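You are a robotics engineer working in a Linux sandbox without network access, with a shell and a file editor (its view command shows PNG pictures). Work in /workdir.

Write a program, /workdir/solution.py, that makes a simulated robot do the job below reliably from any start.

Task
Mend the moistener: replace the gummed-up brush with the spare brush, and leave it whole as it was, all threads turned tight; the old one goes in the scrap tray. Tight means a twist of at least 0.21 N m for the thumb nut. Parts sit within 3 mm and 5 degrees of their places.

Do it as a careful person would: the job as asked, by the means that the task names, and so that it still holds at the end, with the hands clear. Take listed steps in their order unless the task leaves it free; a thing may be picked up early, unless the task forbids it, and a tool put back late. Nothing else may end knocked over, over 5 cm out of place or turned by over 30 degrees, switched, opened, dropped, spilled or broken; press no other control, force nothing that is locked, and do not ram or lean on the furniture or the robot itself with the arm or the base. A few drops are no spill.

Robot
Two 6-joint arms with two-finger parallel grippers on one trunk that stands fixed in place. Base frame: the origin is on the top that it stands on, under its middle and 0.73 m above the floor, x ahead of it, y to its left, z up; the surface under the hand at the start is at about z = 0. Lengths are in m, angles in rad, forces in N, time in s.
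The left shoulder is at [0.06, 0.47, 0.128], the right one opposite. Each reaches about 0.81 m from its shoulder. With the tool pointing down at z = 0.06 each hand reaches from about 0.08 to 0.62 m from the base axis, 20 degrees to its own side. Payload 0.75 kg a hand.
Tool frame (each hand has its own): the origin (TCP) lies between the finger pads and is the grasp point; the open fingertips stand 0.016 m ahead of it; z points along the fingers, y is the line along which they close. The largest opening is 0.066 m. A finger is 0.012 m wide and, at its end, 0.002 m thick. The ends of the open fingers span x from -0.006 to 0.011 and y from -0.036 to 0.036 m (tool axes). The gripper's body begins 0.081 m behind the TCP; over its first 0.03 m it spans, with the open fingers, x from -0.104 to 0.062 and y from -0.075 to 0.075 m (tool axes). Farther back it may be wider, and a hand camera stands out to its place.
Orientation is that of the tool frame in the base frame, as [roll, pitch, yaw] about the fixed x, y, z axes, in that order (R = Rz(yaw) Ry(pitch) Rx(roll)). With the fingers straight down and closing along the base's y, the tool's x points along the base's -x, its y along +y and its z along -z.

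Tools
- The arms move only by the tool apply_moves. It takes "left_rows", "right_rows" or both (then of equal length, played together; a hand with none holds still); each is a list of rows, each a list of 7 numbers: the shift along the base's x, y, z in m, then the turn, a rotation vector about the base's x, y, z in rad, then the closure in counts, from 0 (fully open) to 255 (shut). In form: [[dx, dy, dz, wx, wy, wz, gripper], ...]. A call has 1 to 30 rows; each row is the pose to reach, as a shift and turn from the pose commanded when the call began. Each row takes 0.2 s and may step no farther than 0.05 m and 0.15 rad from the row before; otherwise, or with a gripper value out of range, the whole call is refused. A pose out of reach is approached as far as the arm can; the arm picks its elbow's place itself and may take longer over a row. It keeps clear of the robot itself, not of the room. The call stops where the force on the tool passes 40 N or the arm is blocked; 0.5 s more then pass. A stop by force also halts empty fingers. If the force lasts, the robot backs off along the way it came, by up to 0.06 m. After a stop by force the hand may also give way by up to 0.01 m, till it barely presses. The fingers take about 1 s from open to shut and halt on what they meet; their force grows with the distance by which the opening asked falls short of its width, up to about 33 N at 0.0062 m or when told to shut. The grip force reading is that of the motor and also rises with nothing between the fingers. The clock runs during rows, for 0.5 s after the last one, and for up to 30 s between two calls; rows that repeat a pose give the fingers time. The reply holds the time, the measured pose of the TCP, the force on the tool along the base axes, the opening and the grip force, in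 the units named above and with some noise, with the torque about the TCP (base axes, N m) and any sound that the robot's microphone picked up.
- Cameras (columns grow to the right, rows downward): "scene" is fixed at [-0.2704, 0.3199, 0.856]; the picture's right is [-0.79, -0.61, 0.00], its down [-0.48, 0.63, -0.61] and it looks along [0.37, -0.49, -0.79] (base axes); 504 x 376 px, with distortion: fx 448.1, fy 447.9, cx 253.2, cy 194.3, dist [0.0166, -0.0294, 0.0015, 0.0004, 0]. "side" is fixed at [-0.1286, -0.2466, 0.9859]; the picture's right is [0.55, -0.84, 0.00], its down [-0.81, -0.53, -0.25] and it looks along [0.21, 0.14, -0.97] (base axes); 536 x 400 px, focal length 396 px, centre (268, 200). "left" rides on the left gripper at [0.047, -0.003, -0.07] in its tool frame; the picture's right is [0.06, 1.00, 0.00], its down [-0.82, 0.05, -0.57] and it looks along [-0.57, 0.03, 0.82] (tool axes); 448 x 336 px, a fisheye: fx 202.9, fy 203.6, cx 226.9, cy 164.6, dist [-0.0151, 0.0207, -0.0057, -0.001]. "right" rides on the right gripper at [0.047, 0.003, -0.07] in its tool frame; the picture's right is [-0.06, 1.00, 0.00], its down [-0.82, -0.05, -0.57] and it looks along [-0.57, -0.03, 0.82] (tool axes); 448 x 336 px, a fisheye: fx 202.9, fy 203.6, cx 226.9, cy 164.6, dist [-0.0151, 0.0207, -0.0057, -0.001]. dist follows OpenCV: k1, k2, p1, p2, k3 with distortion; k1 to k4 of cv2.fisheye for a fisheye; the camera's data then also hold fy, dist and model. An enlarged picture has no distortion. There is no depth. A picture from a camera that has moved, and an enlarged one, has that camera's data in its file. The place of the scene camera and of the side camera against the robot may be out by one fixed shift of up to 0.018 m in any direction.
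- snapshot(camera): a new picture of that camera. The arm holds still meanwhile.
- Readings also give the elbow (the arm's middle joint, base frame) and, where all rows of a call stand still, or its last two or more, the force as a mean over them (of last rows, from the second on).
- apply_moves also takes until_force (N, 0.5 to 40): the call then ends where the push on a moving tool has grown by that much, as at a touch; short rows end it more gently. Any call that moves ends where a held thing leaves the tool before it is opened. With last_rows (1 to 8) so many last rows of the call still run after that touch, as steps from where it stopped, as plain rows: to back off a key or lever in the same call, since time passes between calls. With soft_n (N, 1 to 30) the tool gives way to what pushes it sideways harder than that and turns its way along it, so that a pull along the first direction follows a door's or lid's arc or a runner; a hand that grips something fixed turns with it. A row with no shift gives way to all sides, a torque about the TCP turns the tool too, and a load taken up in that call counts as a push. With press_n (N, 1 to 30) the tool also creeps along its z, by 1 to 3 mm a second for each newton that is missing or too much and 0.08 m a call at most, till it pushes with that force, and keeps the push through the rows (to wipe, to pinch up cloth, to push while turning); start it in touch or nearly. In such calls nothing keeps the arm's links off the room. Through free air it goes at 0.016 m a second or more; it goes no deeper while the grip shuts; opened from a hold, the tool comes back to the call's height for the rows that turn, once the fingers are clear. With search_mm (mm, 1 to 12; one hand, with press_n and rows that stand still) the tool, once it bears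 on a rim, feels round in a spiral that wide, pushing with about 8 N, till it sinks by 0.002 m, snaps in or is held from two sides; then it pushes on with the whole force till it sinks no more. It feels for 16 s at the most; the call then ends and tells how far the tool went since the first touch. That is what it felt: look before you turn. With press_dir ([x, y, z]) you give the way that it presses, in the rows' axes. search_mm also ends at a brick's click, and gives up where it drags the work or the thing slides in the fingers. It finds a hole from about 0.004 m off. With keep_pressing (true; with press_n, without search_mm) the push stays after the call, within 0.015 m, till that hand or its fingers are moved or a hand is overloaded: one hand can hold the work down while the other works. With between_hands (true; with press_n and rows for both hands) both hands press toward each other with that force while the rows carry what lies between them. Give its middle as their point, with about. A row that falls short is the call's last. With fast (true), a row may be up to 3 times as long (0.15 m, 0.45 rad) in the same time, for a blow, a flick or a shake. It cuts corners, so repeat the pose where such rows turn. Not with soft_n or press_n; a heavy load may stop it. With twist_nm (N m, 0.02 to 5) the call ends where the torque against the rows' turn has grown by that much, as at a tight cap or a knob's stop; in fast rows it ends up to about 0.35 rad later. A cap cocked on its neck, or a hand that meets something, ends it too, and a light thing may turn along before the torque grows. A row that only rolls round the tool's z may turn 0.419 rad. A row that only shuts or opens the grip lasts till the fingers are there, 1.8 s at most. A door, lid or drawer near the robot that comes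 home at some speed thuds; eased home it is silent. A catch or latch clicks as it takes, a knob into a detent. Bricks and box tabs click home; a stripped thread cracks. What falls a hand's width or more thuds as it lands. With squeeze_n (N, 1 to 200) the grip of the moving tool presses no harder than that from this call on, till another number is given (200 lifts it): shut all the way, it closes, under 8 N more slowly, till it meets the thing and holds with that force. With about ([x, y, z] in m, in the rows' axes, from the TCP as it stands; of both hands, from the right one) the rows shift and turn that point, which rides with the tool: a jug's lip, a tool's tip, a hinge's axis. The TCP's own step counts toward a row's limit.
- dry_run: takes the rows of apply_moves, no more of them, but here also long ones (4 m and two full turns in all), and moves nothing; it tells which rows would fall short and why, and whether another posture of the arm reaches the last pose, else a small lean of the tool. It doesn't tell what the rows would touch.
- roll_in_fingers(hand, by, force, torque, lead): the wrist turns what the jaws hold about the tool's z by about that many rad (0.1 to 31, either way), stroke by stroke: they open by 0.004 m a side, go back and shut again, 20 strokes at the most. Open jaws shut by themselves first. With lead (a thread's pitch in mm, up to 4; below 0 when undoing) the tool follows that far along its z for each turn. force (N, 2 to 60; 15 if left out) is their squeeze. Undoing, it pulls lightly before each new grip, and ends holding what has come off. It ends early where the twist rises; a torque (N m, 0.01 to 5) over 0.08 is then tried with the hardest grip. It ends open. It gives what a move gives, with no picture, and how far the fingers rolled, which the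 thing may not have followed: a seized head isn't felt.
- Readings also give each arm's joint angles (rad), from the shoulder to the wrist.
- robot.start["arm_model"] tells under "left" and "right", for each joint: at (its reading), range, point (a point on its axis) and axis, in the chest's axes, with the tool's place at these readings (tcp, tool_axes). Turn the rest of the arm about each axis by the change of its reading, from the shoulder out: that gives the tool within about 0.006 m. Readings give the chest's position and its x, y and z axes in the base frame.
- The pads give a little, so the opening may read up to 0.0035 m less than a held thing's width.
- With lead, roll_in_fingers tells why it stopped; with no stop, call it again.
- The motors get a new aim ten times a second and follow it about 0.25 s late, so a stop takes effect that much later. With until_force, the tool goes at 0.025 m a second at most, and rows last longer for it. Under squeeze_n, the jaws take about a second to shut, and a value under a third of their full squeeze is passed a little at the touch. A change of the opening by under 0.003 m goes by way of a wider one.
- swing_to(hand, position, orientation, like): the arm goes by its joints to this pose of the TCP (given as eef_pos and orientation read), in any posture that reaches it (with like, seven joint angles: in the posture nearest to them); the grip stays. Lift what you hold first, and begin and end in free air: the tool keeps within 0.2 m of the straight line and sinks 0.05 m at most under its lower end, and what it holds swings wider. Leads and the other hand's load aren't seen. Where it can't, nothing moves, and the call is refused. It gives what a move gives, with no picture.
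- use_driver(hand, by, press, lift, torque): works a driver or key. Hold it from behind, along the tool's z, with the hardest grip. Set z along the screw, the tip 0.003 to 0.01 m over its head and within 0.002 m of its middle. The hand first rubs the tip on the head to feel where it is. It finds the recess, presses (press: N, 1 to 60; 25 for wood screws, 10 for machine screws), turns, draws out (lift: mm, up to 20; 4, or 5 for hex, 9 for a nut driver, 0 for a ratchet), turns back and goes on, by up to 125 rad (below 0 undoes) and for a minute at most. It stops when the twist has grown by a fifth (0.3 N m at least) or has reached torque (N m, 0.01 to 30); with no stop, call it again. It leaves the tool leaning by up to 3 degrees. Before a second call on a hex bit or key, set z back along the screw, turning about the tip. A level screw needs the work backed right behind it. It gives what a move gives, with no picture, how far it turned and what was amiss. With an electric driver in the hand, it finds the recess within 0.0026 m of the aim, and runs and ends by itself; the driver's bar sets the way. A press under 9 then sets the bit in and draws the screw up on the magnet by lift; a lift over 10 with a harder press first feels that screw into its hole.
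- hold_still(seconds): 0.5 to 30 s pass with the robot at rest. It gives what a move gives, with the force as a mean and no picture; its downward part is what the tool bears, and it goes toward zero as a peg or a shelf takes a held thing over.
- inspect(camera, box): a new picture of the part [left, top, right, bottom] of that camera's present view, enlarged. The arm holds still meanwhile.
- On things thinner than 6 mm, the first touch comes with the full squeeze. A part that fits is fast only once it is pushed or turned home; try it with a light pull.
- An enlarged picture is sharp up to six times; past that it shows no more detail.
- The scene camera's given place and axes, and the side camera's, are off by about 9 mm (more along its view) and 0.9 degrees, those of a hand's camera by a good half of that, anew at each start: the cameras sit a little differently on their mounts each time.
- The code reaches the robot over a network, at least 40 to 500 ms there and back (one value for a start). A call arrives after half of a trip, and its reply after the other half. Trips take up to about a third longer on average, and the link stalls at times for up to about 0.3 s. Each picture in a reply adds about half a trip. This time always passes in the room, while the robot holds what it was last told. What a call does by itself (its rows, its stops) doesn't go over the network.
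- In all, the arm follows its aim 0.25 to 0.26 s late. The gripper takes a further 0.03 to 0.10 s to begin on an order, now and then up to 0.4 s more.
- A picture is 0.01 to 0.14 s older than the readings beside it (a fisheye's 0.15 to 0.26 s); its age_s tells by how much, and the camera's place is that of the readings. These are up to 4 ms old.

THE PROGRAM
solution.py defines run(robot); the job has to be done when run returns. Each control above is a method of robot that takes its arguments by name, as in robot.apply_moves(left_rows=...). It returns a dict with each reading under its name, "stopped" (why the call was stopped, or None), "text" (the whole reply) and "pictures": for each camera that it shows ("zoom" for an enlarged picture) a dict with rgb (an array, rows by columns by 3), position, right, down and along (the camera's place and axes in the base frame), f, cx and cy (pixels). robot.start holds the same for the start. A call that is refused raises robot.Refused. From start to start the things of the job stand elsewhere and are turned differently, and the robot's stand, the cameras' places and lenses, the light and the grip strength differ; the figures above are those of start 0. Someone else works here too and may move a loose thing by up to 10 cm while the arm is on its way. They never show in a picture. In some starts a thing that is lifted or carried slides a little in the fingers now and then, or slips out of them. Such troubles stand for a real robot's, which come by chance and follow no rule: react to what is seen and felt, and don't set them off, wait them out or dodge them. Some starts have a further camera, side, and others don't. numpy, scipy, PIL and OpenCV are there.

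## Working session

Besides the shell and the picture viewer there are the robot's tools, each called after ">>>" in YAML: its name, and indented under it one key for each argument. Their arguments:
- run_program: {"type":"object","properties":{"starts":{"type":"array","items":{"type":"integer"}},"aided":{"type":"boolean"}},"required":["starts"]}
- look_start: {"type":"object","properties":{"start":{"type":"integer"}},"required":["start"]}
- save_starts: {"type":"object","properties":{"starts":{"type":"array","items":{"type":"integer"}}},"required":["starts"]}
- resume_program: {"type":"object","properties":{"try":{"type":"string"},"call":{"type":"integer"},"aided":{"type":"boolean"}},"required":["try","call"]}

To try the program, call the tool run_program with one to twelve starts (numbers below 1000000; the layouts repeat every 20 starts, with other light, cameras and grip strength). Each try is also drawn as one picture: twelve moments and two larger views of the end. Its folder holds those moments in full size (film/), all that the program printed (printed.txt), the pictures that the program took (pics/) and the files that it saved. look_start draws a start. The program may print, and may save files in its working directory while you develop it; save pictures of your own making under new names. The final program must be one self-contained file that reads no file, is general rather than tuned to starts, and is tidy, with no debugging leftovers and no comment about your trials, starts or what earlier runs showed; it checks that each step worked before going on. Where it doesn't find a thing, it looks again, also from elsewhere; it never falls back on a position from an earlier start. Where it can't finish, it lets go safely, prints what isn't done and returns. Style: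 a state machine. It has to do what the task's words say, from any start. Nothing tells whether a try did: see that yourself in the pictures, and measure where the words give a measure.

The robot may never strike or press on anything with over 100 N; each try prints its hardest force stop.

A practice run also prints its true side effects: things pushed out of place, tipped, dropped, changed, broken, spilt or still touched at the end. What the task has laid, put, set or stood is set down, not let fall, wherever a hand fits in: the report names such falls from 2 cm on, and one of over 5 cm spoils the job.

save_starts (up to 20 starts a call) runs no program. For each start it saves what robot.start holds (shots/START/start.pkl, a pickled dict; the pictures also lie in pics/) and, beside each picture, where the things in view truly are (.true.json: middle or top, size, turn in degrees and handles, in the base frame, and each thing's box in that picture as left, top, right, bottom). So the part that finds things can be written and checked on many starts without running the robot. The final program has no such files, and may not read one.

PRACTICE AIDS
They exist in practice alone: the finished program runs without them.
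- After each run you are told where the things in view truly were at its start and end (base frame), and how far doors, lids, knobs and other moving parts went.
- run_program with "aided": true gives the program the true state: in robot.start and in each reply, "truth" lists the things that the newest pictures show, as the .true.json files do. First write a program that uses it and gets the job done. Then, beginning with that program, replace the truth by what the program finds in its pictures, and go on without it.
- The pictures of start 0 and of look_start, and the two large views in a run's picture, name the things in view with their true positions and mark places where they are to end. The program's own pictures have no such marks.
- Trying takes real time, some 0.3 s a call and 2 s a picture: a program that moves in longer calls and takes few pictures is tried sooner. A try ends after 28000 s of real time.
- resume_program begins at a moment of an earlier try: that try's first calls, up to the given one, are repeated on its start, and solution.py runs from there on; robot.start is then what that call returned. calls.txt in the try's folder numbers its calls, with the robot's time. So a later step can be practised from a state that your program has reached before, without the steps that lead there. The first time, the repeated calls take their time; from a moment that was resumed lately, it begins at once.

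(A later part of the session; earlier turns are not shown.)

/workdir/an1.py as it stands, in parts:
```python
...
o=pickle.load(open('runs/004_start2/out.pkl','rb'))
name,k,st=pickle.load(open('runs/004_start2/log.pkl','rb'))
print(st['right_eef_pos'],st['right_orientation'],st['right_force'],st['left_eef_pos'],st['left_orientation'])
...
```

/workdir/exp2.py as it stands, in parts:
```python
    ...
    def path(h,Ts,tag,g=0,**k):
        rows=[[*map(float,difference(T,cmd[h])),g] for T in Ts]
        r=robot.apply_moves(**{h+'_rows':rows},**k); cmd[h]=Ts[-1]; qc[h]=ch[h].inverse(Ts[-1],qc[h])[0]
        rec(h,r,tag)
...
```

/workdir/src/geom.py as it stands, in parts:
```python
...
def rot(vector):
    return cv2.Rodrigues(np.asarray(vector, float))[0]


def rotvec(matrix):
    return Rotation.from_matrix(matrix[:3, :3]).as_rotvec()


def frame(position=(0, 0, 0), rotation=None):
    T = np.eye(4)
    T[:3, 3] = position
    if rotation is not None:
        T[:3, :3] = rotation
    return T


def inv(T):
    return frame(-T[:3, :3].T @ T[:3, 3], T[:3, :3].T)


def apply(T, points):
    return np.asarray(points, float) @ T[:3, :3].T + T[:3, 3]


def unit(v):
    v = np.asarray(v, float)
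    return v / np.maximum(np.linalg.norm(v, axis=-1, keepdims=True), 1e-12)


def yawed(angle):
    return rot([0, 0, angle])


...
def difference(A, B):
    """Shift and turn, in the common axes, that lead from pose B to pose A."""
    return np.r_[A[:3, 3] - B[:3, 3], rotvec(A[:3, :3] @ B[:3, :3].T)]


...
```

```bash
cd /workdir; cat > src/vision.py <<'E'

# ---------------------------------------------------------------- cameras

class View:
    """One picture with its lens; pose is the camera's place in the base frame as the robot reports it."""

    def __init__(self, picture):
        self.rgb = np.asarray(picture['rgb'])
        self.height, self.width = self.rgb.shape[:2]
        axes = np.array([picture['right'], picture['down'], picture['along']], float).T
        self.pose = frame(picture['position'], Rotation.from_matrix(axes).as_matrix())
        self.focal = np.array([picture['f'], picture.get('fy', picture['f'])], float)
        self.centre = np.array([picture['cx'], picture['cy']], float)
        self.fisheye = picture.get('model') == 'fisheye'
        self.dist = np.array(picture.get('dist', [0.0] * 5), float)
        self.log = np.log(self.rgb.astype(np.float32) + 16.0)

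    def project(self, points):
        """Pixels of points given in the camera's axes."""
        x, y, z = np.moveaxis(np.asarray(points, float), -1, 0)
        k = self.dist
        if self.fisheye:
            radius = np.maximum(np.hypot(x, y), 1e-12)
            a = np.arctan2(radius, z)
            scale = a * (1 + k[0] * a ** 2 + k[1] * a ** 4 + k[2] * a ** 6 + k[3] * a ** 8) / radius
            u, v = x * scale, y * scale
        else:
            z = np.maximum(z, 1e-4)
            x, y = x / z, y / z
            r2 = np.minimum(x * x + y * y, 1.5)
            scale = 1 + k[0] * r2 + k[1] * r2 ** 2 + k[4] * r2 ** 3
            u = x * scale + 2 * k[2] * x * y + k[3] * (r2 + 2 * x * x)
            v = y * scale + k[2] * (r2 + 2 * y * y) + 2 * k[3] * x * y
        return np.stack([u, v], -1) * self.focal + self.centre

    def rays(self, pixels):
        """Unit rays, in the camera's axes, through pixels."""
        pixels = np.asarray(pixels, float)
        plain = (pixels - self.centre) / self.focal
        for _ in range(6):
            angle = np.maximum(np.linalg.norm(plain, axis=-1, keepdims=True), 1e-9)
            if self.fisheye:
                rays = np.concatenate([plain / angle * np.sin(angle), np.cos(angle)], -1)
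            else:
                rays = unit(np.concatenate([plain, np.ones_like(angle)], -1))
            plain = plain + (pixels - self.project(rays)) / self.focal
        return rays

    def shows(self, pixels, margin=2.0):
        inside = (pixels > margin).all(-1) & (pixels < np.array([self.width, self.height]) - 1 - margin).all(-1)
        if self.fisheye:
            inside &= np.linalg.norm((pixels - self.centre) / self.focal, axis=-1) < 1.08
        return inside

    def sample(self, image, pixels):
        pixels = np.asarray(pixels, np.float32)
        return cv2.remap(image, pixels[..., 0], pixels[..., 1], cv2.INTER_LINEAR, borderMode=cv2.BORDER_REPLICATE)
E
cat > dev.py <<'E'
import json,pickle,glob,os,sys,time
from PIL import Image
def load_src(*names):
    code=''.join(open(f'/workdir/src/{n}.py').read() for n in names)
    open('/tmp/_dev_src.py','w').write(code)
    exec(compile(code,'/tmp/_dev_src.py','exec'),globals())
def pic(path):
    d=json.load(open(path[:-4]+'.json')); d['rgb']=np.array(Image.open(path).convert('RGB')); return d
def readlog(run):
    out=[]
    with open(run+'/log.pkl','rb') as f:
        while True:
            try: out.append(pickle.load(f))
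            except EOFError: return out
def save(img,path='/workdir/pics/m.png'):
    Image.fromarray(img).save(path)
def tile(ims,cols):
    h=max(i.shape[0] for i in ims); w=max(i.shape[1] for i in ims); rows=(len(ims)+cols-1)//cols
    W=np.zeros((h*rows,w*cols,3),np.uint8)
    for k,i in enumerate(ims): W[k//cols*h:k//cols*h+i.shape[0],k%cols*w:k%cols*w+i.shape[1]]=i
    return W
def grid(rgb,S=2,step=20,gamma=0.7):
    im=cv2.resize((255*(rgb/255.)**gamma).astype(np.uint8),None,fx=S,fy=S,interpolation=cv2.INTER_CUBIC)
    for x in range(0,rgb.shape[1],step):
        cv2.putText(im,str(x),(int((x+.5)*S)+2,10),0,0.35,(0,255,0))
        for y in range(0,rgb.shape[0],step): cv2.circle(im,(int((x+.5)*S),int((y+.5)*S)),1,(0,255,0),-1)
    for y in range(0,rgb.shape[0],step): cv2.putText(im,str(y),(0,int((y+.5)*S)),0,0.35,(0,255,0))
    return im
import numpy as np, cv2
np.set_printoptions(precision=4,suppress=True,linewidth=200)
E
ls runs/005_start2/pics/*zoom.png; python3 -c "
from dev import *
fs=sorted(glob.glob('runs/005_start2/pics/*zoom.png'))
save(tile([grid(pic(f)['rgb']) for f in (fs[0],fs[1])],2))"
```

```text
runs/005_start2/pics/005_zoom.png
runs/005_start2/pics/009_zoom.png
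runs/005_start2/pics/013_zoom.png
runs/005_start2/pics/017_zoom.png
runs/005_start2/pics/021_zoom.png
runs/005_start2/pics/025_zoom.png
runs/005_start2/pics/032_zoom.png
```

View /workdir/pics/m.png

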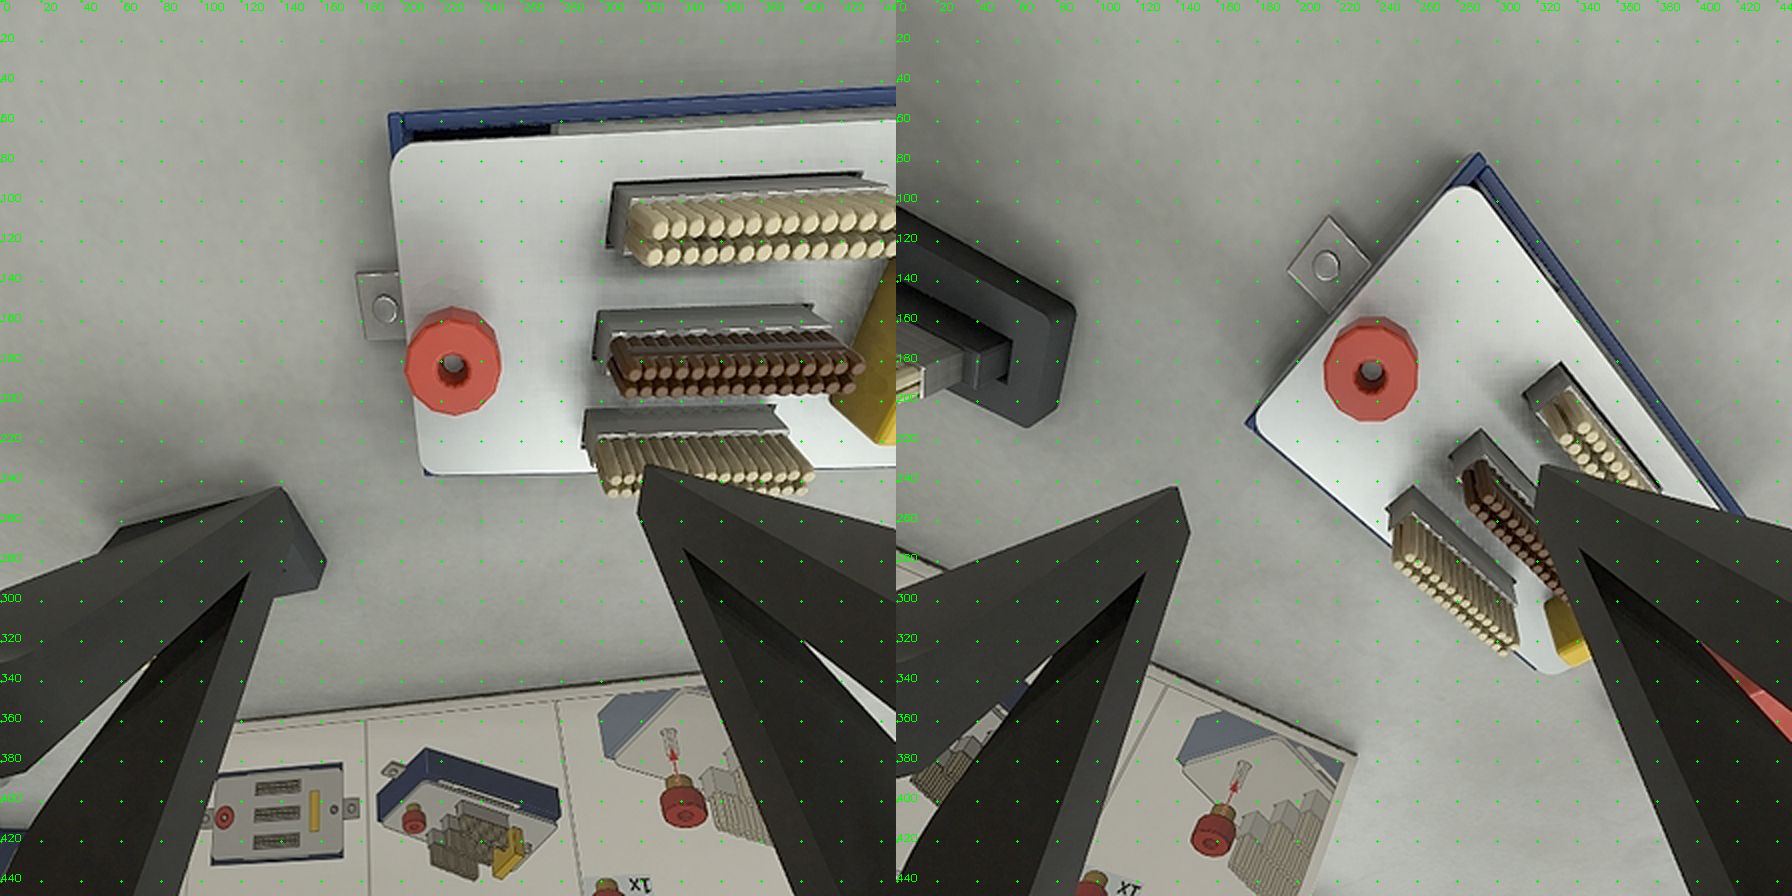

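```bash
cd /workdir; cat > exp3.py <<'E'
def run(robot):
    T={t['name']:t for t in robot.start['truth']}
    for cam in ('scene',):
        v=View(robot.start['pictures'][cam])
        for name,size,dz in (('keeper plate',0.10,-0.02),('spare brush',0.055,-0.005),('thumb nut',0.04,-0.01)):
            c=apply(inv(v.pose),np.array(T[name]['centre'])+[0,0,dz]); p=v.project(c); r=max(size/c[2]*v.focal[0],28)
            box=[max(0,p[0]-r*1.3),max(0,p[1]-r),min(v.width,p[0]+r*1.3),min(v.height,p[1]+r)]
            robot.inspect(camera=cam,box=[int(x) for x in box])
E
cat src/geom.py src/vision.py exp3.py > solution.py
```

```text
(no output)
```

>>> run_program:
  starts: [13,19,1]
  aided: true

```text
start 13: the program ran to its end; ended at 0 s after 3 calls; force stops 0; side effects: none; picture: runs/006_start13/film.png
truly, at the start (base frame, m): clean brush middle [0.208, -0.05, 0.044], turned -90.0 degrees; spare brush middle [0.328, -0.235, 0.042], turned -122.0 degrees; clean brush middle [0.272, -0.05, 0.044], turned -90.0 degrees; keeper plate middle [0.24, -0.05, 0.056], turned -90.0 degrees; thumb nut middle [0.24, -0.126, 0.055], turned -90.0 degrees; gummed-up brush middle [0.24, -0.05, 0.044], turned -90.0 degrees; wet scrap top [0.23, 0.19, 0.004], turned -90.0 degrees; brush stand middle [0.328, -0.235, 0.01], turned -122.0 degrees; leaflet middle [0.509, 0.074, 0.133], turned -88.0 degrees; scrap tray middle [0.23, 0.19, 0.02], turned -90.0 degrees
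truly, at the end (base frame, m): clean brush middle [0.208, -0.05, 0.044], turned -90.0 degrees; spare brush middle [0.328, -0.235, 0.042], turned -122.0 degrees; clean brush middle [0.272, -0.05, 0.044], turned -90.0 degrees; keeper plate middle [0.24, -0.05, 0.056], turned -90.0 degrees; thumb nut middle [0.24, -0.126, 0.055], turned -90.0 degrees; gummed-up brush middle [0.24, -0.05, 0.044], turned -90.0 degrees; wet scrap top [0.23, 0.19, 0.004], turned -90.0 degrees; brush stand middle [0.328, -0.235, 0.01], turned -122.0 degrees; leaflet middle [0.509, 0.074, 0.133], turned -88.0 degrees; scrap tray middle [0.23, 0.19, 0.02], turned -90.0 degrees

start 19: the program ran to its end; ended at 1 s after 3 calls; force stops 0; side effects: none; picture: runs/006_start19/film.png
truly, at the start (base frame, m): clean brush middle [0.258, 0.0, 0.044], turned -90.0 degrees; spare brush middle [0.288, -0.233, 0.042], turned -68.0 degrees; clean brush middle [0.322, 0.0, 0.044], turned -90.0 degrees; keeper plate middle [0.29, 0.0, 0.056], turned -90.0 degrees; thumb nut middle [0.29, -0.076, 0.055], turned -90.0 degrees; gummed-up brush middle [0.29, 0.0, 0.044], turned -90.0 degrees; wet scrap top [0.28, 0.24, 0.004], turned -90.0 degrees; brush stand middle [0.288, -0.233, 0.01], turned -68.0 degrees; leaflet middle [0.521, -0.066, 0.133], turned -99.0 degrees; scrap tray middle [0.28, 0.24, 0.02], turned -90.0 degrees
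truly, at the end (base frame, m): clean brush middle [0.258, 0.0, 0.044], turned -90.0 degrees; spare brush middle [0.288, -0.233, 0.042], turned -68.0 degrees; clean brush middle [0.322, 0.0, 0.044], turned -90.0 degrees; keeper plate middle [0.29, 0.0, 0.056], turned -90.0 degrees; thumb nut middle [0.29, -0.076, 0.055], turned -90.0 degrees; gummed-up brush middle [0.29, 0.0, 0.044], turned -90.0 degrees; wet scrap top [0.28, 0.24, 0.004], turned -90.0 degrees; brush stand middle [0.288, -0.233, 0.01], turned -68.0 degrees; leaflet middle [0.521, -0.066, 0.133], turned -99.0 degrees; scrap tray middle [0.28, 0.24, 0.02], turned -90.0 degrees

start 1: the program ran to its end; ended at 1 s after 3 calls; force stops 0; side effects: none; picture: runs/006_start1/film.png
truly, at the start (base frame, m): clean brush middle [0.258, -0.05, 0.044], turned -90.0 degrees; spare brush middle [0.299, -0.267, 0.042], turned -61.0 degrees; clean brush middle [0.322, -0.05, 0.044], turned -90.0 degrees; keeper plate middle [0.29, -0.05, 0.056], turned -90.0 degrees; thumb nut middle [0.29, -0.126, 0.055], turned -90.0 degrees; gummed-up brush middle [0.29, -0.05, 0.044], turned -90.0 degrees; wet scrap top [0.28, 0.19, 0.004], turned -90.0 degrees; scrap tray middle [0.28, 0.19, 0.02], turned -90.0 degrees; brush stand middle [0.299, -0.267, 0.01], turned -61.0 degrees; leaflet middle [0.619, -0.145, 0.133], turned -77.0 degrees
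truly, at the end (base frame, m): clean brush middle [0.258, -0.05, 0.044], turned -90.0 degrees; spare brush middle [0.299, -0.267, 0.042], turned -61.0 degrees; clean brush middle [0.322, -0.05, 0.044], turned -90.0 degrees; keeper plate middle [0.29, -0.05, 0.056], turned -90.0 degrees; thumb nut middle [0.29, -0.126, 0.055], turned -90.0 degrees; gummed-up brush middle [0.29, -0.05, 0.044], turned -90.0 degrees; wet scrap top [0.28, 0.19, 0.004], turned -90.0 degrees; scrap tray middle [0.28, 0.19, 0.02], turned -90.0 degrees; brush stand middle [0.299, -0.267, 0.01], turned -61.0 degrees; leaflet middle [0.619, -0.145, 0.133], turned -77.0 degrees
```

```bash
cd /workdir; python3 -c "
from dev import *
fs=sorted(glob.glob('runs/00[678]*/pics/*zoom.png'));print(fs)
save(tile([cv2.resize((255*(pic(f)['rgb']/255.)**0.6).astype(np.uint8),None,fx=1.3,fy=1.3,interpolation=cv2.INTER_CUBIC) for f in fs],3))"
```

```text
['runs/006_start1/pics/001_zoom.png', 'runs/006_start1/pics/002_zoom.png', 'runs/006_start1/pics/003_zoom.png', 'runs/006_start13/pics/001_zoom.png', 'runs/006_start13/pics/002_zoom.png', 'runs/006_start13/pics/003_zoom.png', 'runs/006_start19/pics/001_zoom.png', 'runs/006_start19/pics/002_zoom.png', 'runs/006_start19/pics/003_zoom.png']
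```

View /workdir/pics/m.png

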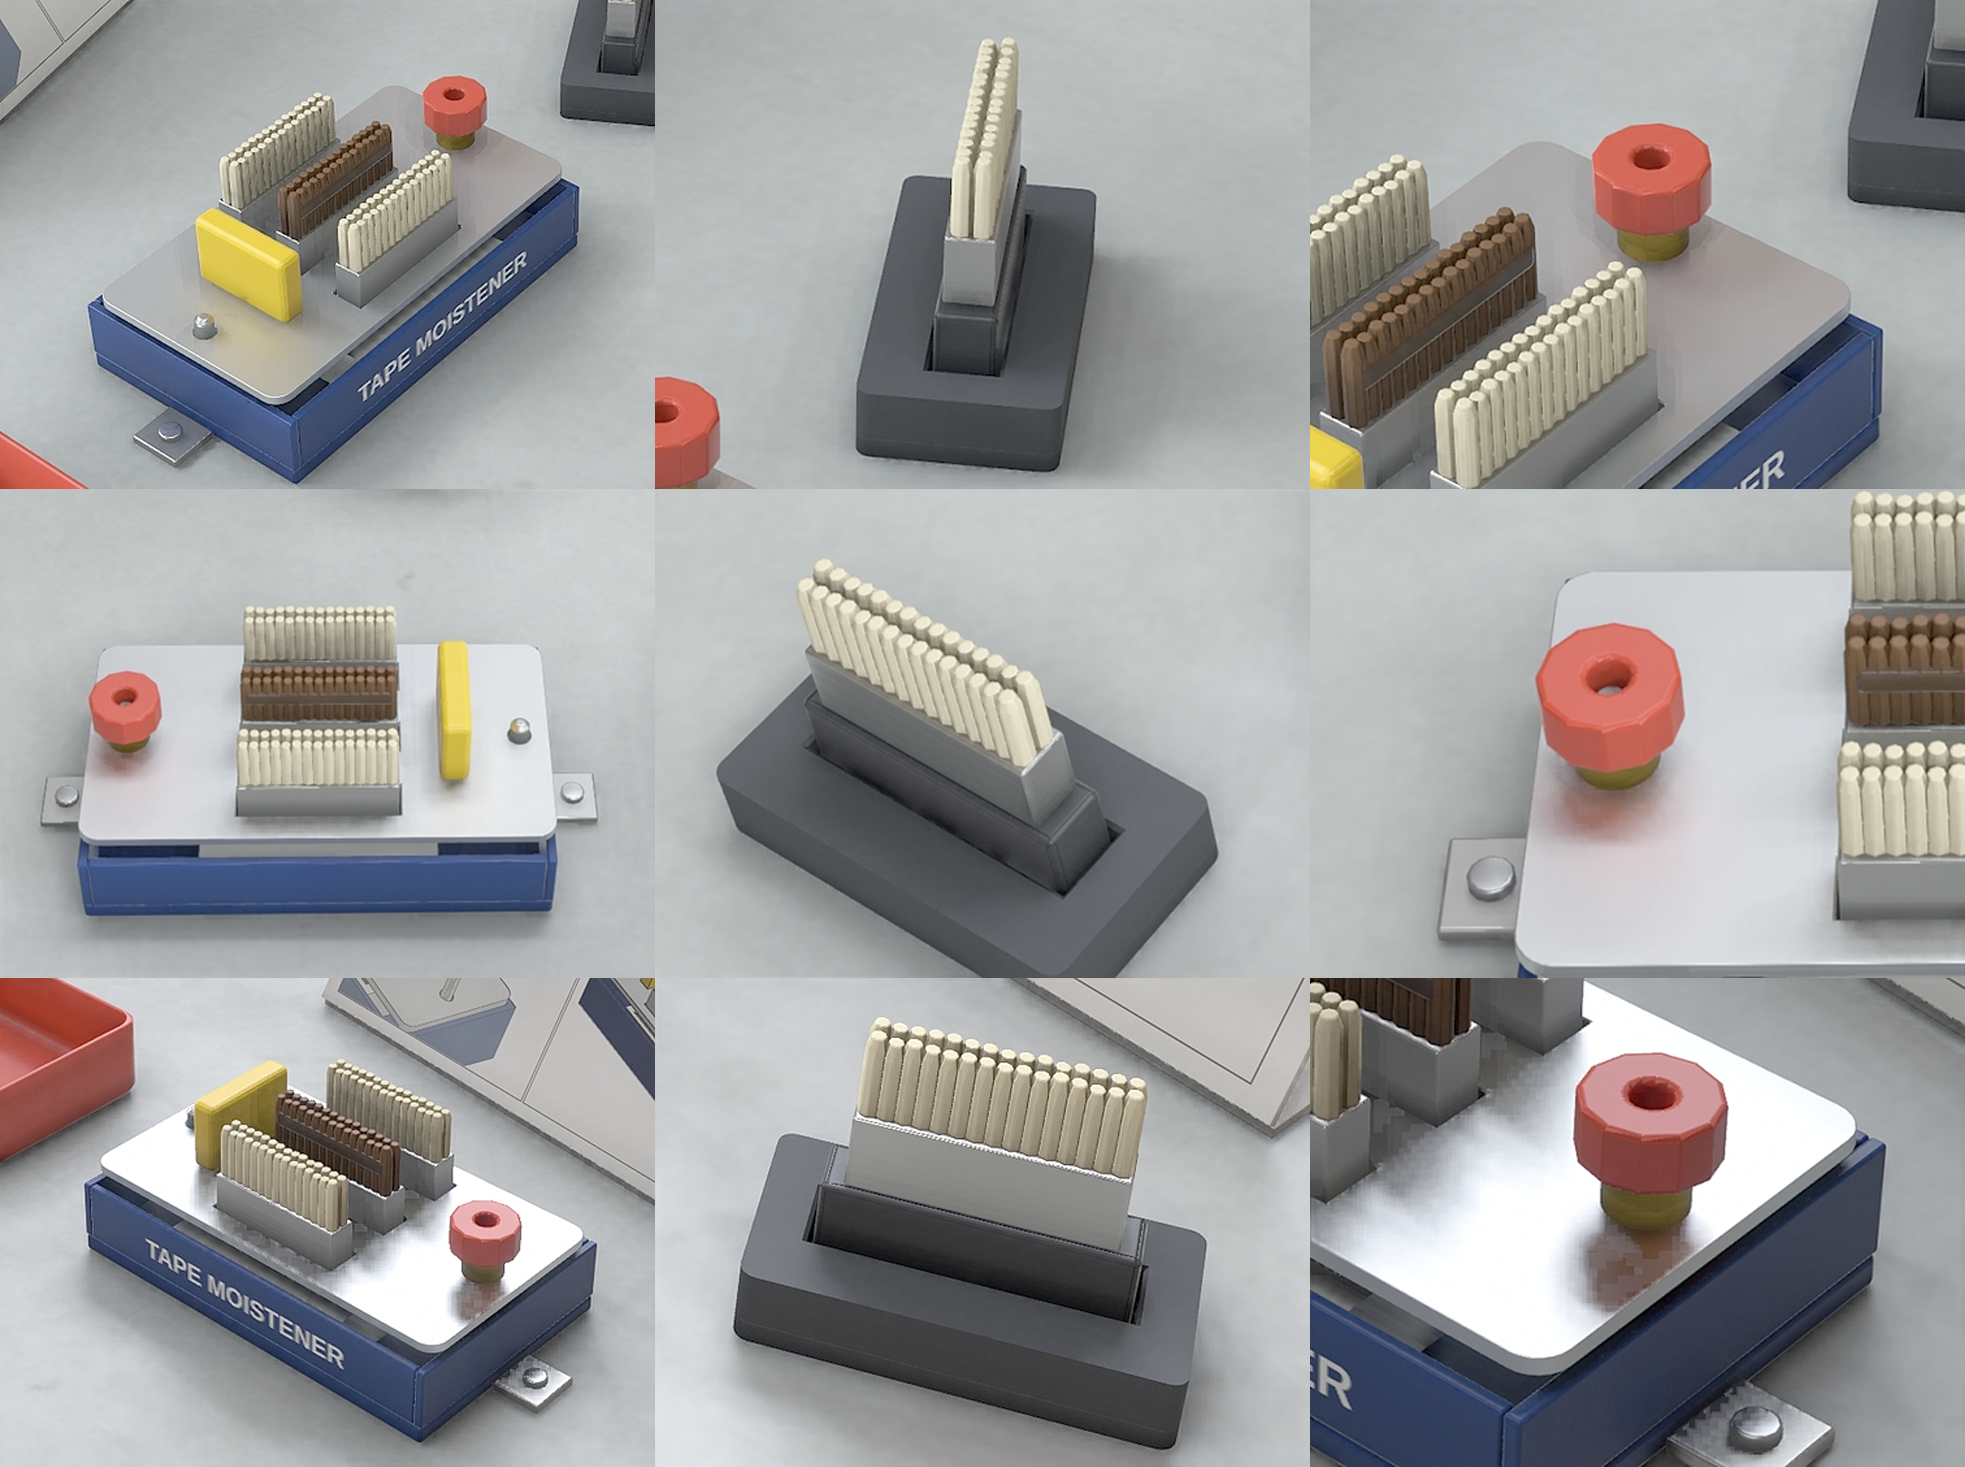

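```bash
cd /workdir; cat > src/fit.py <<'E'

# ---------------------------------------------------------------- fitting solid models to edges

# Usual colour of each material, and how far its brightness may stray from it (in log units).
MATERIALS = {
    'bench': ((140, 140, 137), 0.25), 'blue': ((22, 36, 76), 0.3), 'steel': ((150, 150, 150), 1.0),
    'ferrule': ((105, 105, 103), 0.6), 'yellow': ((170, 130, 15), 0.4), 'red': ((165, 42, 34), 0.3),
    'brass': ((85, 68, 16), 0.4), 'cream': ((160, 145, 108), 0.5), 'gum': ((58, 34, 20), 0.4),
    'black': ((28, 29, 31), 0.3), 'white': ((165, 163, 155), 0.5), 'hidden': ((0, 0, 0), 0.0)}
MATERIAL = {name: index for index, name in enumerate(MATERIALS)}
TONES = np.log(np.array([colour for colour, _ in MATERIALS.values()], float) + 16.0)
STRAY = np.array([stray for _, stray in MATERIALS.values()])


class Solid:
    """A convex solid between two outlines with equally many corners; trust weighs its edges."""

    def __init__(self, lower, upper, material, trust=1.0):
        count = len(lower)
        self.corners = np.vstack([lower, upper])
        self.material, self.trust = MATERIAL[material], trust
        ring, after = np.arange(count), (np.arange(count) + 1) % count
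        self.edges = np.vstack([np.c_[ring, after], np.c_[ring, after] + count, np.c_[ring, ring + count]])
        faces = [ring, ring + count] + [[a, b, b + count, a + count] for a, b in zip(ring, after)]
        planes = []
        for face in faces:
            points = self.corners[face]
            middle = points.mean(0)
            normal = unit(np.cross(points - middle, np.roll(points, -1, 0) - middle).sum(0))
            normal *= np.sign(normal @ (middle - self.corners.mean(0)))
            planes.append(np.r_[normal, (self.corners @ normal).max()])
        self.planes = np.array(planes)
        self.middle = self.corners.mean(0)
        self.radius = np.linalg.norm(self.corners - self.middle, axis=1).max()

    def depth(self, origin, rays):
        """Distance along each ray to the solid; inf where the ray misses it."""
        result = np.full(len(rays), np.inf)
        offset = self.middle - origin
        near = np.flatnonzero(offset @ offset - (rays @ offset) ** 2 < self.radius ** 2)
        if len(near):
            rate = rays[near] @ self.planes[:, :3].T
            rate[np.abs(rate) < 1e-12] = 1e-12
            reach = (self.planes[:, 3] - self.planes[:, :3] @ origin) / rate
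            enter = np.where(rate < 0, reach, -np.inf).max(1)
            leave = np.where(rate > 0, reach, np.inf).min(1)
            result[near] = np.where((enter < leave) & (enter > 0), enter, np.inf)
        return result


def prism(outline, bottom, top, material, trust=1.0, at=(0, 0)):
    outline = np.asarray(outline, float) + at
    level = np.ones((len(outline), 1))
    return Solid(np.hstack([outline, level * bottom]), np.hstack([outline, level * top]), material, trust)


def oblong(half_x, half_y, radius=0.0):
    if not radius:
        return np.array([[half_x, half_y], [-half_x, half_y], [-half_x, -half_y], [half_x, -half_y]])
    arcs = []
    for quarter, centre in enumerate(oblong(half_x - radius, half_y - radius)):
        angles = (quarter + np.linspace(0, 1, 4)) * np.pi / 2
        arcs.append(centre + radius * np.c_[np.cos(angles), np.sin(angles)])
    return np.vstack(arcs)


def disc(radius, corners=16):
    angles = np.arange(corners) * 2 * np.pi / corners
    return radius * np.c_[np.cos(angles), np.sin(angles)]


def cast(scene, rays):
    """Depth, material and trust of what each ray meets first; scene lists (solids, pose in the camera)."""
    depth, material, trust = np.full(len(rays), np.inf), np.zeros(len(rays), int), np.ones(len(rays))
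    for solids, pose in scene:
        origin, local = inv(pose)[:3, 3], rays @ pose[:3, :3]
        for solid in solids:
            reach = solid.depth(origin, local)
            nearer = reach < depth
            depth[nearer], material[nearer], trust[nearer] = reach[nearer], solid.material, solid.trust
    return depth, material, trust


class Outline:
    """The points of a body's edges that a view should show, with the colour step expected at each."""

    def __init__(self, view, solids, pose, others=(), spacing=5.0):
        self.view = view
        first = np.vstack([s.corners[s.edges[:, 0]] for s in solids])
        second = np.vstack([s.corners[s.edges[:, 1]] for s in solids])
        trust = np.concatenate([np.full(len(s.edges), s.trust) for s in solids])
        ends = [np.clip(view.project(apply(pose, p)), -300, 800) for p in (first, second)]
        length = np.linalg.norm(ends[0] - ends[1], axis=1)
        counts = np.where((trust > 0) & (length > 1.5), np.clip(length / spacing, 1, 80), 0).astype(int)
        edge = np.repeat(np.arange(len(counts)), counts)
        share = (np.arange(len(edge)) - np.repeat(np.cumsum(counts) - counts, counts) + 0.5) / counts[edge]
        self.edge, self.share, self.weight = edge, share, trust[edge]
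        self.along = unit(second - first)[edge]
        self.points = first[edge] + (second - first)[edge] * share[:, None]
        self.step = np.zeros((len(edge), 3))
        self.stray = np.zeros(len(edge))
        seen = apply(pose, self.points)
        self.keep(view.shows(view.project(seen), 3) & (seen[:, 2] > 0.01))
        if not len(self.points):
            return
        pixels, normals = self.place(pose)
        scene = [(solids, pose)] + list(others)
        seen = apply(pose, self.points)
        distance = np.linalg.norm(seen, axis=1)
        rays = np.vstack([unit(seen), view.rays(pixels + 0.7 * normals), view.rays(pixels - 0.7 * normals)])
        depth, material, _ = (a.reshape(3, -1) for a in cast(scene, rays))
        self.step = TONES[material[1]] - TONES[material[2]]
        self.stray = np.hypot(STRAY[material[1]], STRAY[material[2]])
        self.keep((depth[0] > distance - 0.0006) & (material[1] != material[2])
                  & (material[1:] != MATERIAL['hidden']).all(0))

    def keep(self, which):
        for name in ('edge', 'share', 'weight', 'along', 'points', 'step', 'stray'):
            setattr(self, name, getattr(self, name)[which])

    def place(self, pose):
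        pixels = self.view.project(apply(pose, self.points))
        tangent = unit(self.view.project(apply(pose, self.points + 1e-4 * self.along)) - pixels)
        return pixels, np.c_[-tangent[:, 1], tangent[:, 0]]

    def likeness(self, steps):
        """How well colour steps, shaped (points, places, 3), match the expected ones: 0 to 1."""
        light, want_light = steps.mean(-1), self.step.mean(-1)[:, None]
        want_hue = self.step - want_light
        hue_size = np.linalg.norm(want_hue, axis=1)[:, None]
        hue = np.einsum('npc,nc->np', steps, unit(want_hue))
        sure = np.clip(np.abs(want_light) / (1.3 * self.stray[:, None] + 1e-6), 0, 1)
        light = sure * light * np.sign(want_light) + (1 - sure) * np.abs(light)
        hue_share = np.clip(hue_size / 0.7, 0, 1)
        strength = np.maximum((1 - 0.6 * hue_share) * light + 1.3 * hue_share * hue, 0)
        return strength / (strength + 0.25)

    def profiles(self, pose, reach, pitch=0.5):
        pixels, normals = self.place(pose)
        half = int(round(reach / pitch)) + 3
        offsets = np.arange(-half, half + 1) * pitch
        spots = pixels[:, None] + offsets[None, :, None] * normals[:, None]
        sideways = np.c_[normals[:, 1], -normals[:, 0]][:, None]
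        colours = sum(self.view.sample(self.view.log, spots + k * sideways) for k in (-1.2, 0, 1.2)) / 3
        steps = (colours[:, 4:-2] + colours[:, 5:-1] + colours[:, 6:]
                 - colours[:, 2:-4] - colours[:, 1:-5] - colours[:, :-6]) / 3
        return pixels, normals, offsets[3:-3], self.likeness(steps)

    def match(self, pose, reach):
        """Best edge within reach of each point: its pixel, the normal there and its strength."""
        pixels, normals, offsets, likeness = self.profiles(pose, reach + 0.5)
        before, here, after = likeness[:, :-2], likeness[:, 1:-1], likeness[:, 2:]
        merit = np.where((here >= before) & (here > after), here, 0) * np.exp(-0.5 * (offsets[1:-1] / reach) ** 2)
        best = merit.argmax(1)
        rows = np.arange(len(best))
        a, b, c = before[rows, best], here[rows, best], after[rows, best]
        shift = offsets[best + 1] + 0.5 * np.clip(0.5 * (a - c) / np.minimum(a - 2 * b + c, -1e-9), -0.5, 0.5)
        return pixels + shift[:, None] * normals, normals, np.where(merit[rows, best] > 0, b, 0)

    def agreement(self, pose):
        """Share of the outline that has a fitting edge right on it."""
        if len(self.points) < 8:
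            return 0.0
        found, normals, strength = self.match(pose, 2.5)
        miss = ((found - self.place(pose)[0]) * normals).sum(1)
        return float(np.average(np.clip(strength / 0.35, 0, 1) * np.exp(-0.5 * (miss / 1.0) ** 2), weights=self.weight))


def nudged(pose, step, pivot):
    """The pose after a shift and a turn about pivot, all given in the body's own axes."""
    turn = rot(step[3:])
    return pose @ frame(step[:3] + pivot - turn @ pivot, turn)


def refine(view, solids, start, others, doubt, reaches=(6, 4, 2.5, 2), prior=None, pivot=(0, 0, 0)):
    """Pose of a body in the camera that lays its outline on the edges; doubt is the prior's spread."""
    pivot, doubt = np.asarray(pivot, float), np.asarray(doubt, float)
    prior = start if prior is None else prior
    offset = inv(prior) @ start
    step = np.r_[apply(offset, pivot) - pivot, rotvec(offset)]
    pose, outline = start, None
    for reach in reaches:
        outline = Outline(view, solids, pose, others(pose))
        if len(outline.points) < 8:
            return pose, 0.0
        for _ in range(2):
            found, normals, strength = outline.match(pose, reach)
            base = outline.weight * np.clip(strength / 0.5, 0, 1) ** 2

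            def misses(s):
                return ((view.project(apply(nudged(prior, s, pivot), outline.points)) - found) * normals).sum(1)
            now = misses(step)
            J = np.array([(misses(step + 1e-5 * e) - now) / 1e-5 for e in np.eye(6)]).T
            change = np.zeros(6)
            for scale in (0.6, 0.4, 0.3, 0.25):
                weight = 0.5 * base / (1 + ((now + J @ change) / (scale * reach)) ** 2) ** 2
                change = -np.linalg.solve((J.T * weight) @ J + np.diag(doubt ** -2),
                                          (J.T * weight) @ now + step / doubt ** 2)
            step = step + change
            pose = nudged(prior, step, pivot)
    return pose, outline.agreement(pose)
E
cat > dims.py <<'E'
from dev import *
load_src('geom','vision','fit')
from dev import *
from scipy.optimize import least_squares
P=dict(tx=.055,ty=.094,th=.030,pt=.042,pr=.010,taby=.050,tabx=.025,tabw=.005,tabz=.074,kr=.0138,kz0=.053,kz1=.067,cr=.008,
       bx=.008,by=.036,bz=.028,fx=.006,fy=.030,fz=.050,sx=.005,sy=.029,sz=.072,stx=.026,sty=.05,stz=.02,str=.005)
def brush(P,at,z,mat='cream'):
    return [prism(oblong(P['bx'],P['by']),z,z+P['bz'],'black',at=at),prism(oblong(P['fx'],P['fy']),z+P['bz'],z+P['fz'],'ferrule',at=at),prism(oblong(P['sx'],P['sy']),z+P['fz'],z+P['sz'],mat,.3,at=at)]
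def moist(P):
    s=[prism(oblong(P['tx'],P['ty']),0,P['th'],'blue'),prism(oblong(.05,.092,P['pr']),.038,P['pt'],'steel'),
       prism(oblong(P['tabx'],P['tabw']),P['pt'],P['tabz'],'yellow',at=(0,P['taby'])),
       prism(disc(P['kr'],12),P['kz0'],P['kz1'],'red',at=(0,-.076)),prism(disc(P['cr']),P['pt'],P['kz0'],'brass',at=(0,-.076))]
    for x,m in((-.032,'cream'),(0,'gum'),(.032,'cream')): s+=brush(P,(x,0),.008,m)
    return s
def spare(P):
    return [prism(oblong(P['stx'],P['sty'],P['str']),0,P['stz'],'black')]+brush(P,(0,0),.006)
def draw(view,solids,pose,others=(),S=2,im=None,color=(0,255,0)):
    if im is None: im=cv2.resize((255*(view.rgb/255.)**0.7).astype(np.uint8),None,fx=S,fy=S,interpolation=cv2.INTER_CUBIC)
    o=Outline(view,solids,pose,others,spacing=3)
    if len(o.points):
        for p in o.place(pose)[0]: cv2.circle(im,(int((p[0]+.5)*S*8),int((p[1]+.5)*S*8)),6,color,-1,cv2.LINE_AA,3)
    return im
if __name__=='__main__':
    items=[]
    for f,mk,pos,yaw in [('002_start9/pics/006',moist,(.19,-.1),-90),('002_start9/pics/007',spare,(.057,-.248),-121),
        ('006_start1/pics/001',moist,(.29,-.05),-90),('006_start1/pics/003',moist,(.29,-.05),-90),('006_start1/pics/002',spare,(.299,-.267),-61),
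        ('006_start13/pics/001',moist,(.24,-.05),-90),('006_start13/pics/003',moist,(.24,-.05),-90),('006_start13/pics/002',spare,(.328,-.235),-122),
        ('006_start19/pics/001',moist,(.29,0),-90),('006_start19/pics/003',moist,(.29,0),-90),('006_start19/pics/002',spare,(.288,-.233),-68)]:
        v=View(pic('runs/'+f+'_zoom.png')); T=inv(v.pose)@frame([*pos,0],yawed(np.radians(yaw+90))); S=mk(P)
        o=Outline(v,S,T,spacing=8); px,n=o.place(T)
        g=np.arange(-90,91,2.); sh=np.stack(np.meshgrid(g,g),-1).reshape(-1,2)
        L=cv2.GaussianBlur(v.log,(0,0),1.5); sp=px[:,None]+sh[None]
        sc=(o.likeness(v.sample(L,sp+3*n[:,None])-v.sample(L,sp-3*n[:,None]))*o.weight[:,None]).sum(0)
        b=sh[sc.argmax()]; T[:3,3]+=np.r_[b*T[2,3]/v.focal,0]
        T,q=refine(v,S,T,lambda p:(),[.01]*3+[.01]*3,(10,8,6,4,3),pivot=(0,0,.04)); print(f,b,q)
        items.append([v,mk,T,T.copy()])
    keys=list(P); p0=np.array([P[k] for k in keys])
    for reach in (10,8,6,5,4,3,3):
        M=[]
        for v,mk,T,_ in items:
            o=Outline(v,mk(P),T); M.append((o,*o.match(T,reach)))
        def res(x):
            Q=dict(zip(keys,x[:len(keys)])); r=[(x[:len(keys)]-p0)/0.002]; cache={mk:mk(Q) for mk in (moist,spare)}
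            for i,((v,mk,T,T0),(o,found,n,s)) in enumerate(zip(items,M)):
                S=cache[mk]; a=np.vstack([q.corners[q.edges[:,0]] for q in S]); b=np.vstack([q.corners[q.edges[:,1]] for q in S])
                pts=a[o.edge]+(b-a)[o.edge]*o.share[:,None]; Tn=nudged(T,x[len(keys)+6*i:][:6],np.zeros(3))
                r.append(((v.project(apply(Tn,pts))-found)*n).sum(1)*np.sqrt(o.weight)*np.clip(s/.5,0,1))
                r.append(difference(Tn,T0)/0.005)
            return np.concatenate(r)
        x=least_squares(res,np.r_[[P[k] for k in keys],np.zeros(6*len(items))],loss='cauchy',f_scale=reach/4,x_scale=1e-3,max_nfev=5).x
        P=dict(zip(keys,x))
        for i,it in enumerate(items): it[2]=nudged(it[2],x[len(keys)+6*i:][:6],np.zeros(3))
        print({k:round(float(v)*1000,1) for k,v in P.items()})
    save(tile([draw(items[i][0],items[i][1](P),items[i][2],S=1.3) for i in (2,3,4,5,7,10)],3))
E
time python3 dims.py
```

```text
002_start9/pics/006 [-20.   0.] 0.6753205774829353
002_start9/pics/007 [-26.   0.] 0.8879807906712419
006_start1/pics/001 [ 4. -8.] 0.6447421664309341
006_start1/pics/003 [  8. -14.] 0.5989463967389848
006_start1/pics/002 [ -2. -18.] 0.8286936076903183
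006_start13/pics/001 [-10.   8.] 0.5386842180863367
006_start13/pics/003 [-22.   6.] 0.5812969263828881
006_start13/pics/002 [-28.   4.] 0.6952552861952339
006_start19/pics/001 [  4. -14.] 0.6814715365861737
006_start19/pics/003 [  6. -30.] 0.551517298891692
006_start19/pics/002 [ -2. -22.] 0.7894344798417515
{'tx': 55.2, 'ty': 92.8, 'th': 31.5, 'pt': 41.8, 'pr': 7.7, 'taby': 48.9, 'tabx': 23.1, 'tabw': 1.3, 'tabz': 73.9, 'kr': 13.9, 'kz0': 54.3, 'kz1': 66.3, 'cr': 8.3, 'bx': 8.0, 'by': 35.7, 'bz': 26.8, 'fx': 6.2, 'fy': 30.7, 'fz': 49.0, 'sx': 4.8, 'sy': 29.3, 'sz': 70.0, 'stx': 25.9, 'sty': 50.0, 'stz': 19.9, 'str': 3.7}
{'tx': 55.4, 'ty': 92.2, 'th': 32.4, 'pt': 41.7, 'pr': 7.4, 'taby': 49.1, 'tabx': 23.0, 'tabw': 0.9, 'tabz': 72.3, 'kr': 14.0, 'kz0': 54.4, 'kz1': 66.2, 'cr': 8.4, 'bx': 8.0, 'by': 35.7, 'bz': 30.9, 'fx': 6.5, 'fy': 30.8, 'fz': 48.8, 'sx': 4.7, 'sy': 29.5, 'sz': 69.1, 'stx': 25.9, 'sty': 50.0, 'stz': 19.9, 'str': 3.6}
{'tx': 55.5, 'ty': 92.1, 'th': 32.6, 'pt': 41.7, 'pr': 7.3, 'taby': 49.2, 'tabx': 23.0, 'tabw': 0.9, 'tabz': 72.3, 'kr': 14.0, 'kz0': 54.4, 'kz1': 66.2, 'cr': 8.4, 'bx': 7.9, 'by': 35.7, 'bz': 30.0, 'fx': 6.6, 'fy': 30.7, 'fz': 48.9, 'sx': 4.7, 'sy': 29.6, 'sz': 68.9, 'stx': 25.9, 'sty': 50.0, 'stz': 20.0, 'str': 3.6}
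{'tx': 55.5, 'ty': 91.8, 'th': 33.6, 'pt': 41.7, 'pr': 7.3, 'taby': 49.2, 'tabx': 23.0, 'tabw': 0.9, 'tabz': 72.2, 'kr': 13.9, 'kz0': 54.3, 'kz1': 66.1, 'cr': 8.3, 'bx': 7.3, 'by': 35.4, 'bz': 30.5, 'fx': 6.4, 'fy': 30.8, 'fz': 48.8, 'sx': 4.7, 'sy': 29.7, 'sz': 68.6, 'stx': 25.9, 'sty': 49.9, 'stz': 19.9, 'str': 3.6}
{'tx': 55.5, 'ty': 91.8, 'th': 33.6, 'pt': 41.7, 'pr': 7.3, 'taby': 49.2, 'tabx': 23.0, 'tabw': 0.9, 'tabz': 72.2, 'kr': 13.9, 'kz0': 54.3, 'kz1': 66.1, 'cr': 8.4, 'bx': 7.3, 'by': 35.4, 'bz': 30.1, 'fx': 6.5, 'fy': 30.8, 'fz': 48.9, 'sx': 4.7, 'sy': 29.7, 'sz': 68.6, 'stx': 25.9, 'sty': 49.9, 'stz': 19.9, 'str': 3.6}
{'tx': 55.3, 'ty': 91.3, 'th': 33.4, 'pt': 41.5, 'pr': 7.7, 'taby': 49.1, 'tabx': 23.0, 'tabw': 0.9, 'tabz': 72.4, 'kr': 13.8, 'kz0': 54.2, 'kz1': 66.0, 'cr': 8.3, 'bx': 8.5, 'by': 32.4, 'bz': 30.2, 'fx': 6.5, 'fy': 30.7, 'fz': 49.1, 'sx': 4.7, 'sy': 29.7, 'sz': 68.5, 'stx': 25.9, 'sty': 49.8, 'stz': 19.7, 'str': 3.6}
{'tx': 55.3, 'ty': 91.4, 'th': 33.5, 'pt': 41.5, 'pr': 7.5, 'taby': 49.1, 'tabx': 23.1, 'tabw': 0.8, 'tabz': 72.5, 'kr': 13.8, 'kz0': 54.3, 'kz1': 66.1, 'cr': 8.3, 'bx': 7.3, 'by': 32.1, 'bz': 30.0, 'fx': 6.5, 'fy': 30.7, 'fz': 49.1, 'sx': 4.7, 'sy': 29.7, 'sz': 68.5, 'stx': 25.9, 'sty': 49.8, 'stz': 19.6, 'str': 3.6}
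real	0m32.241s
user	0m33.613s
sys	0m0.746s
```

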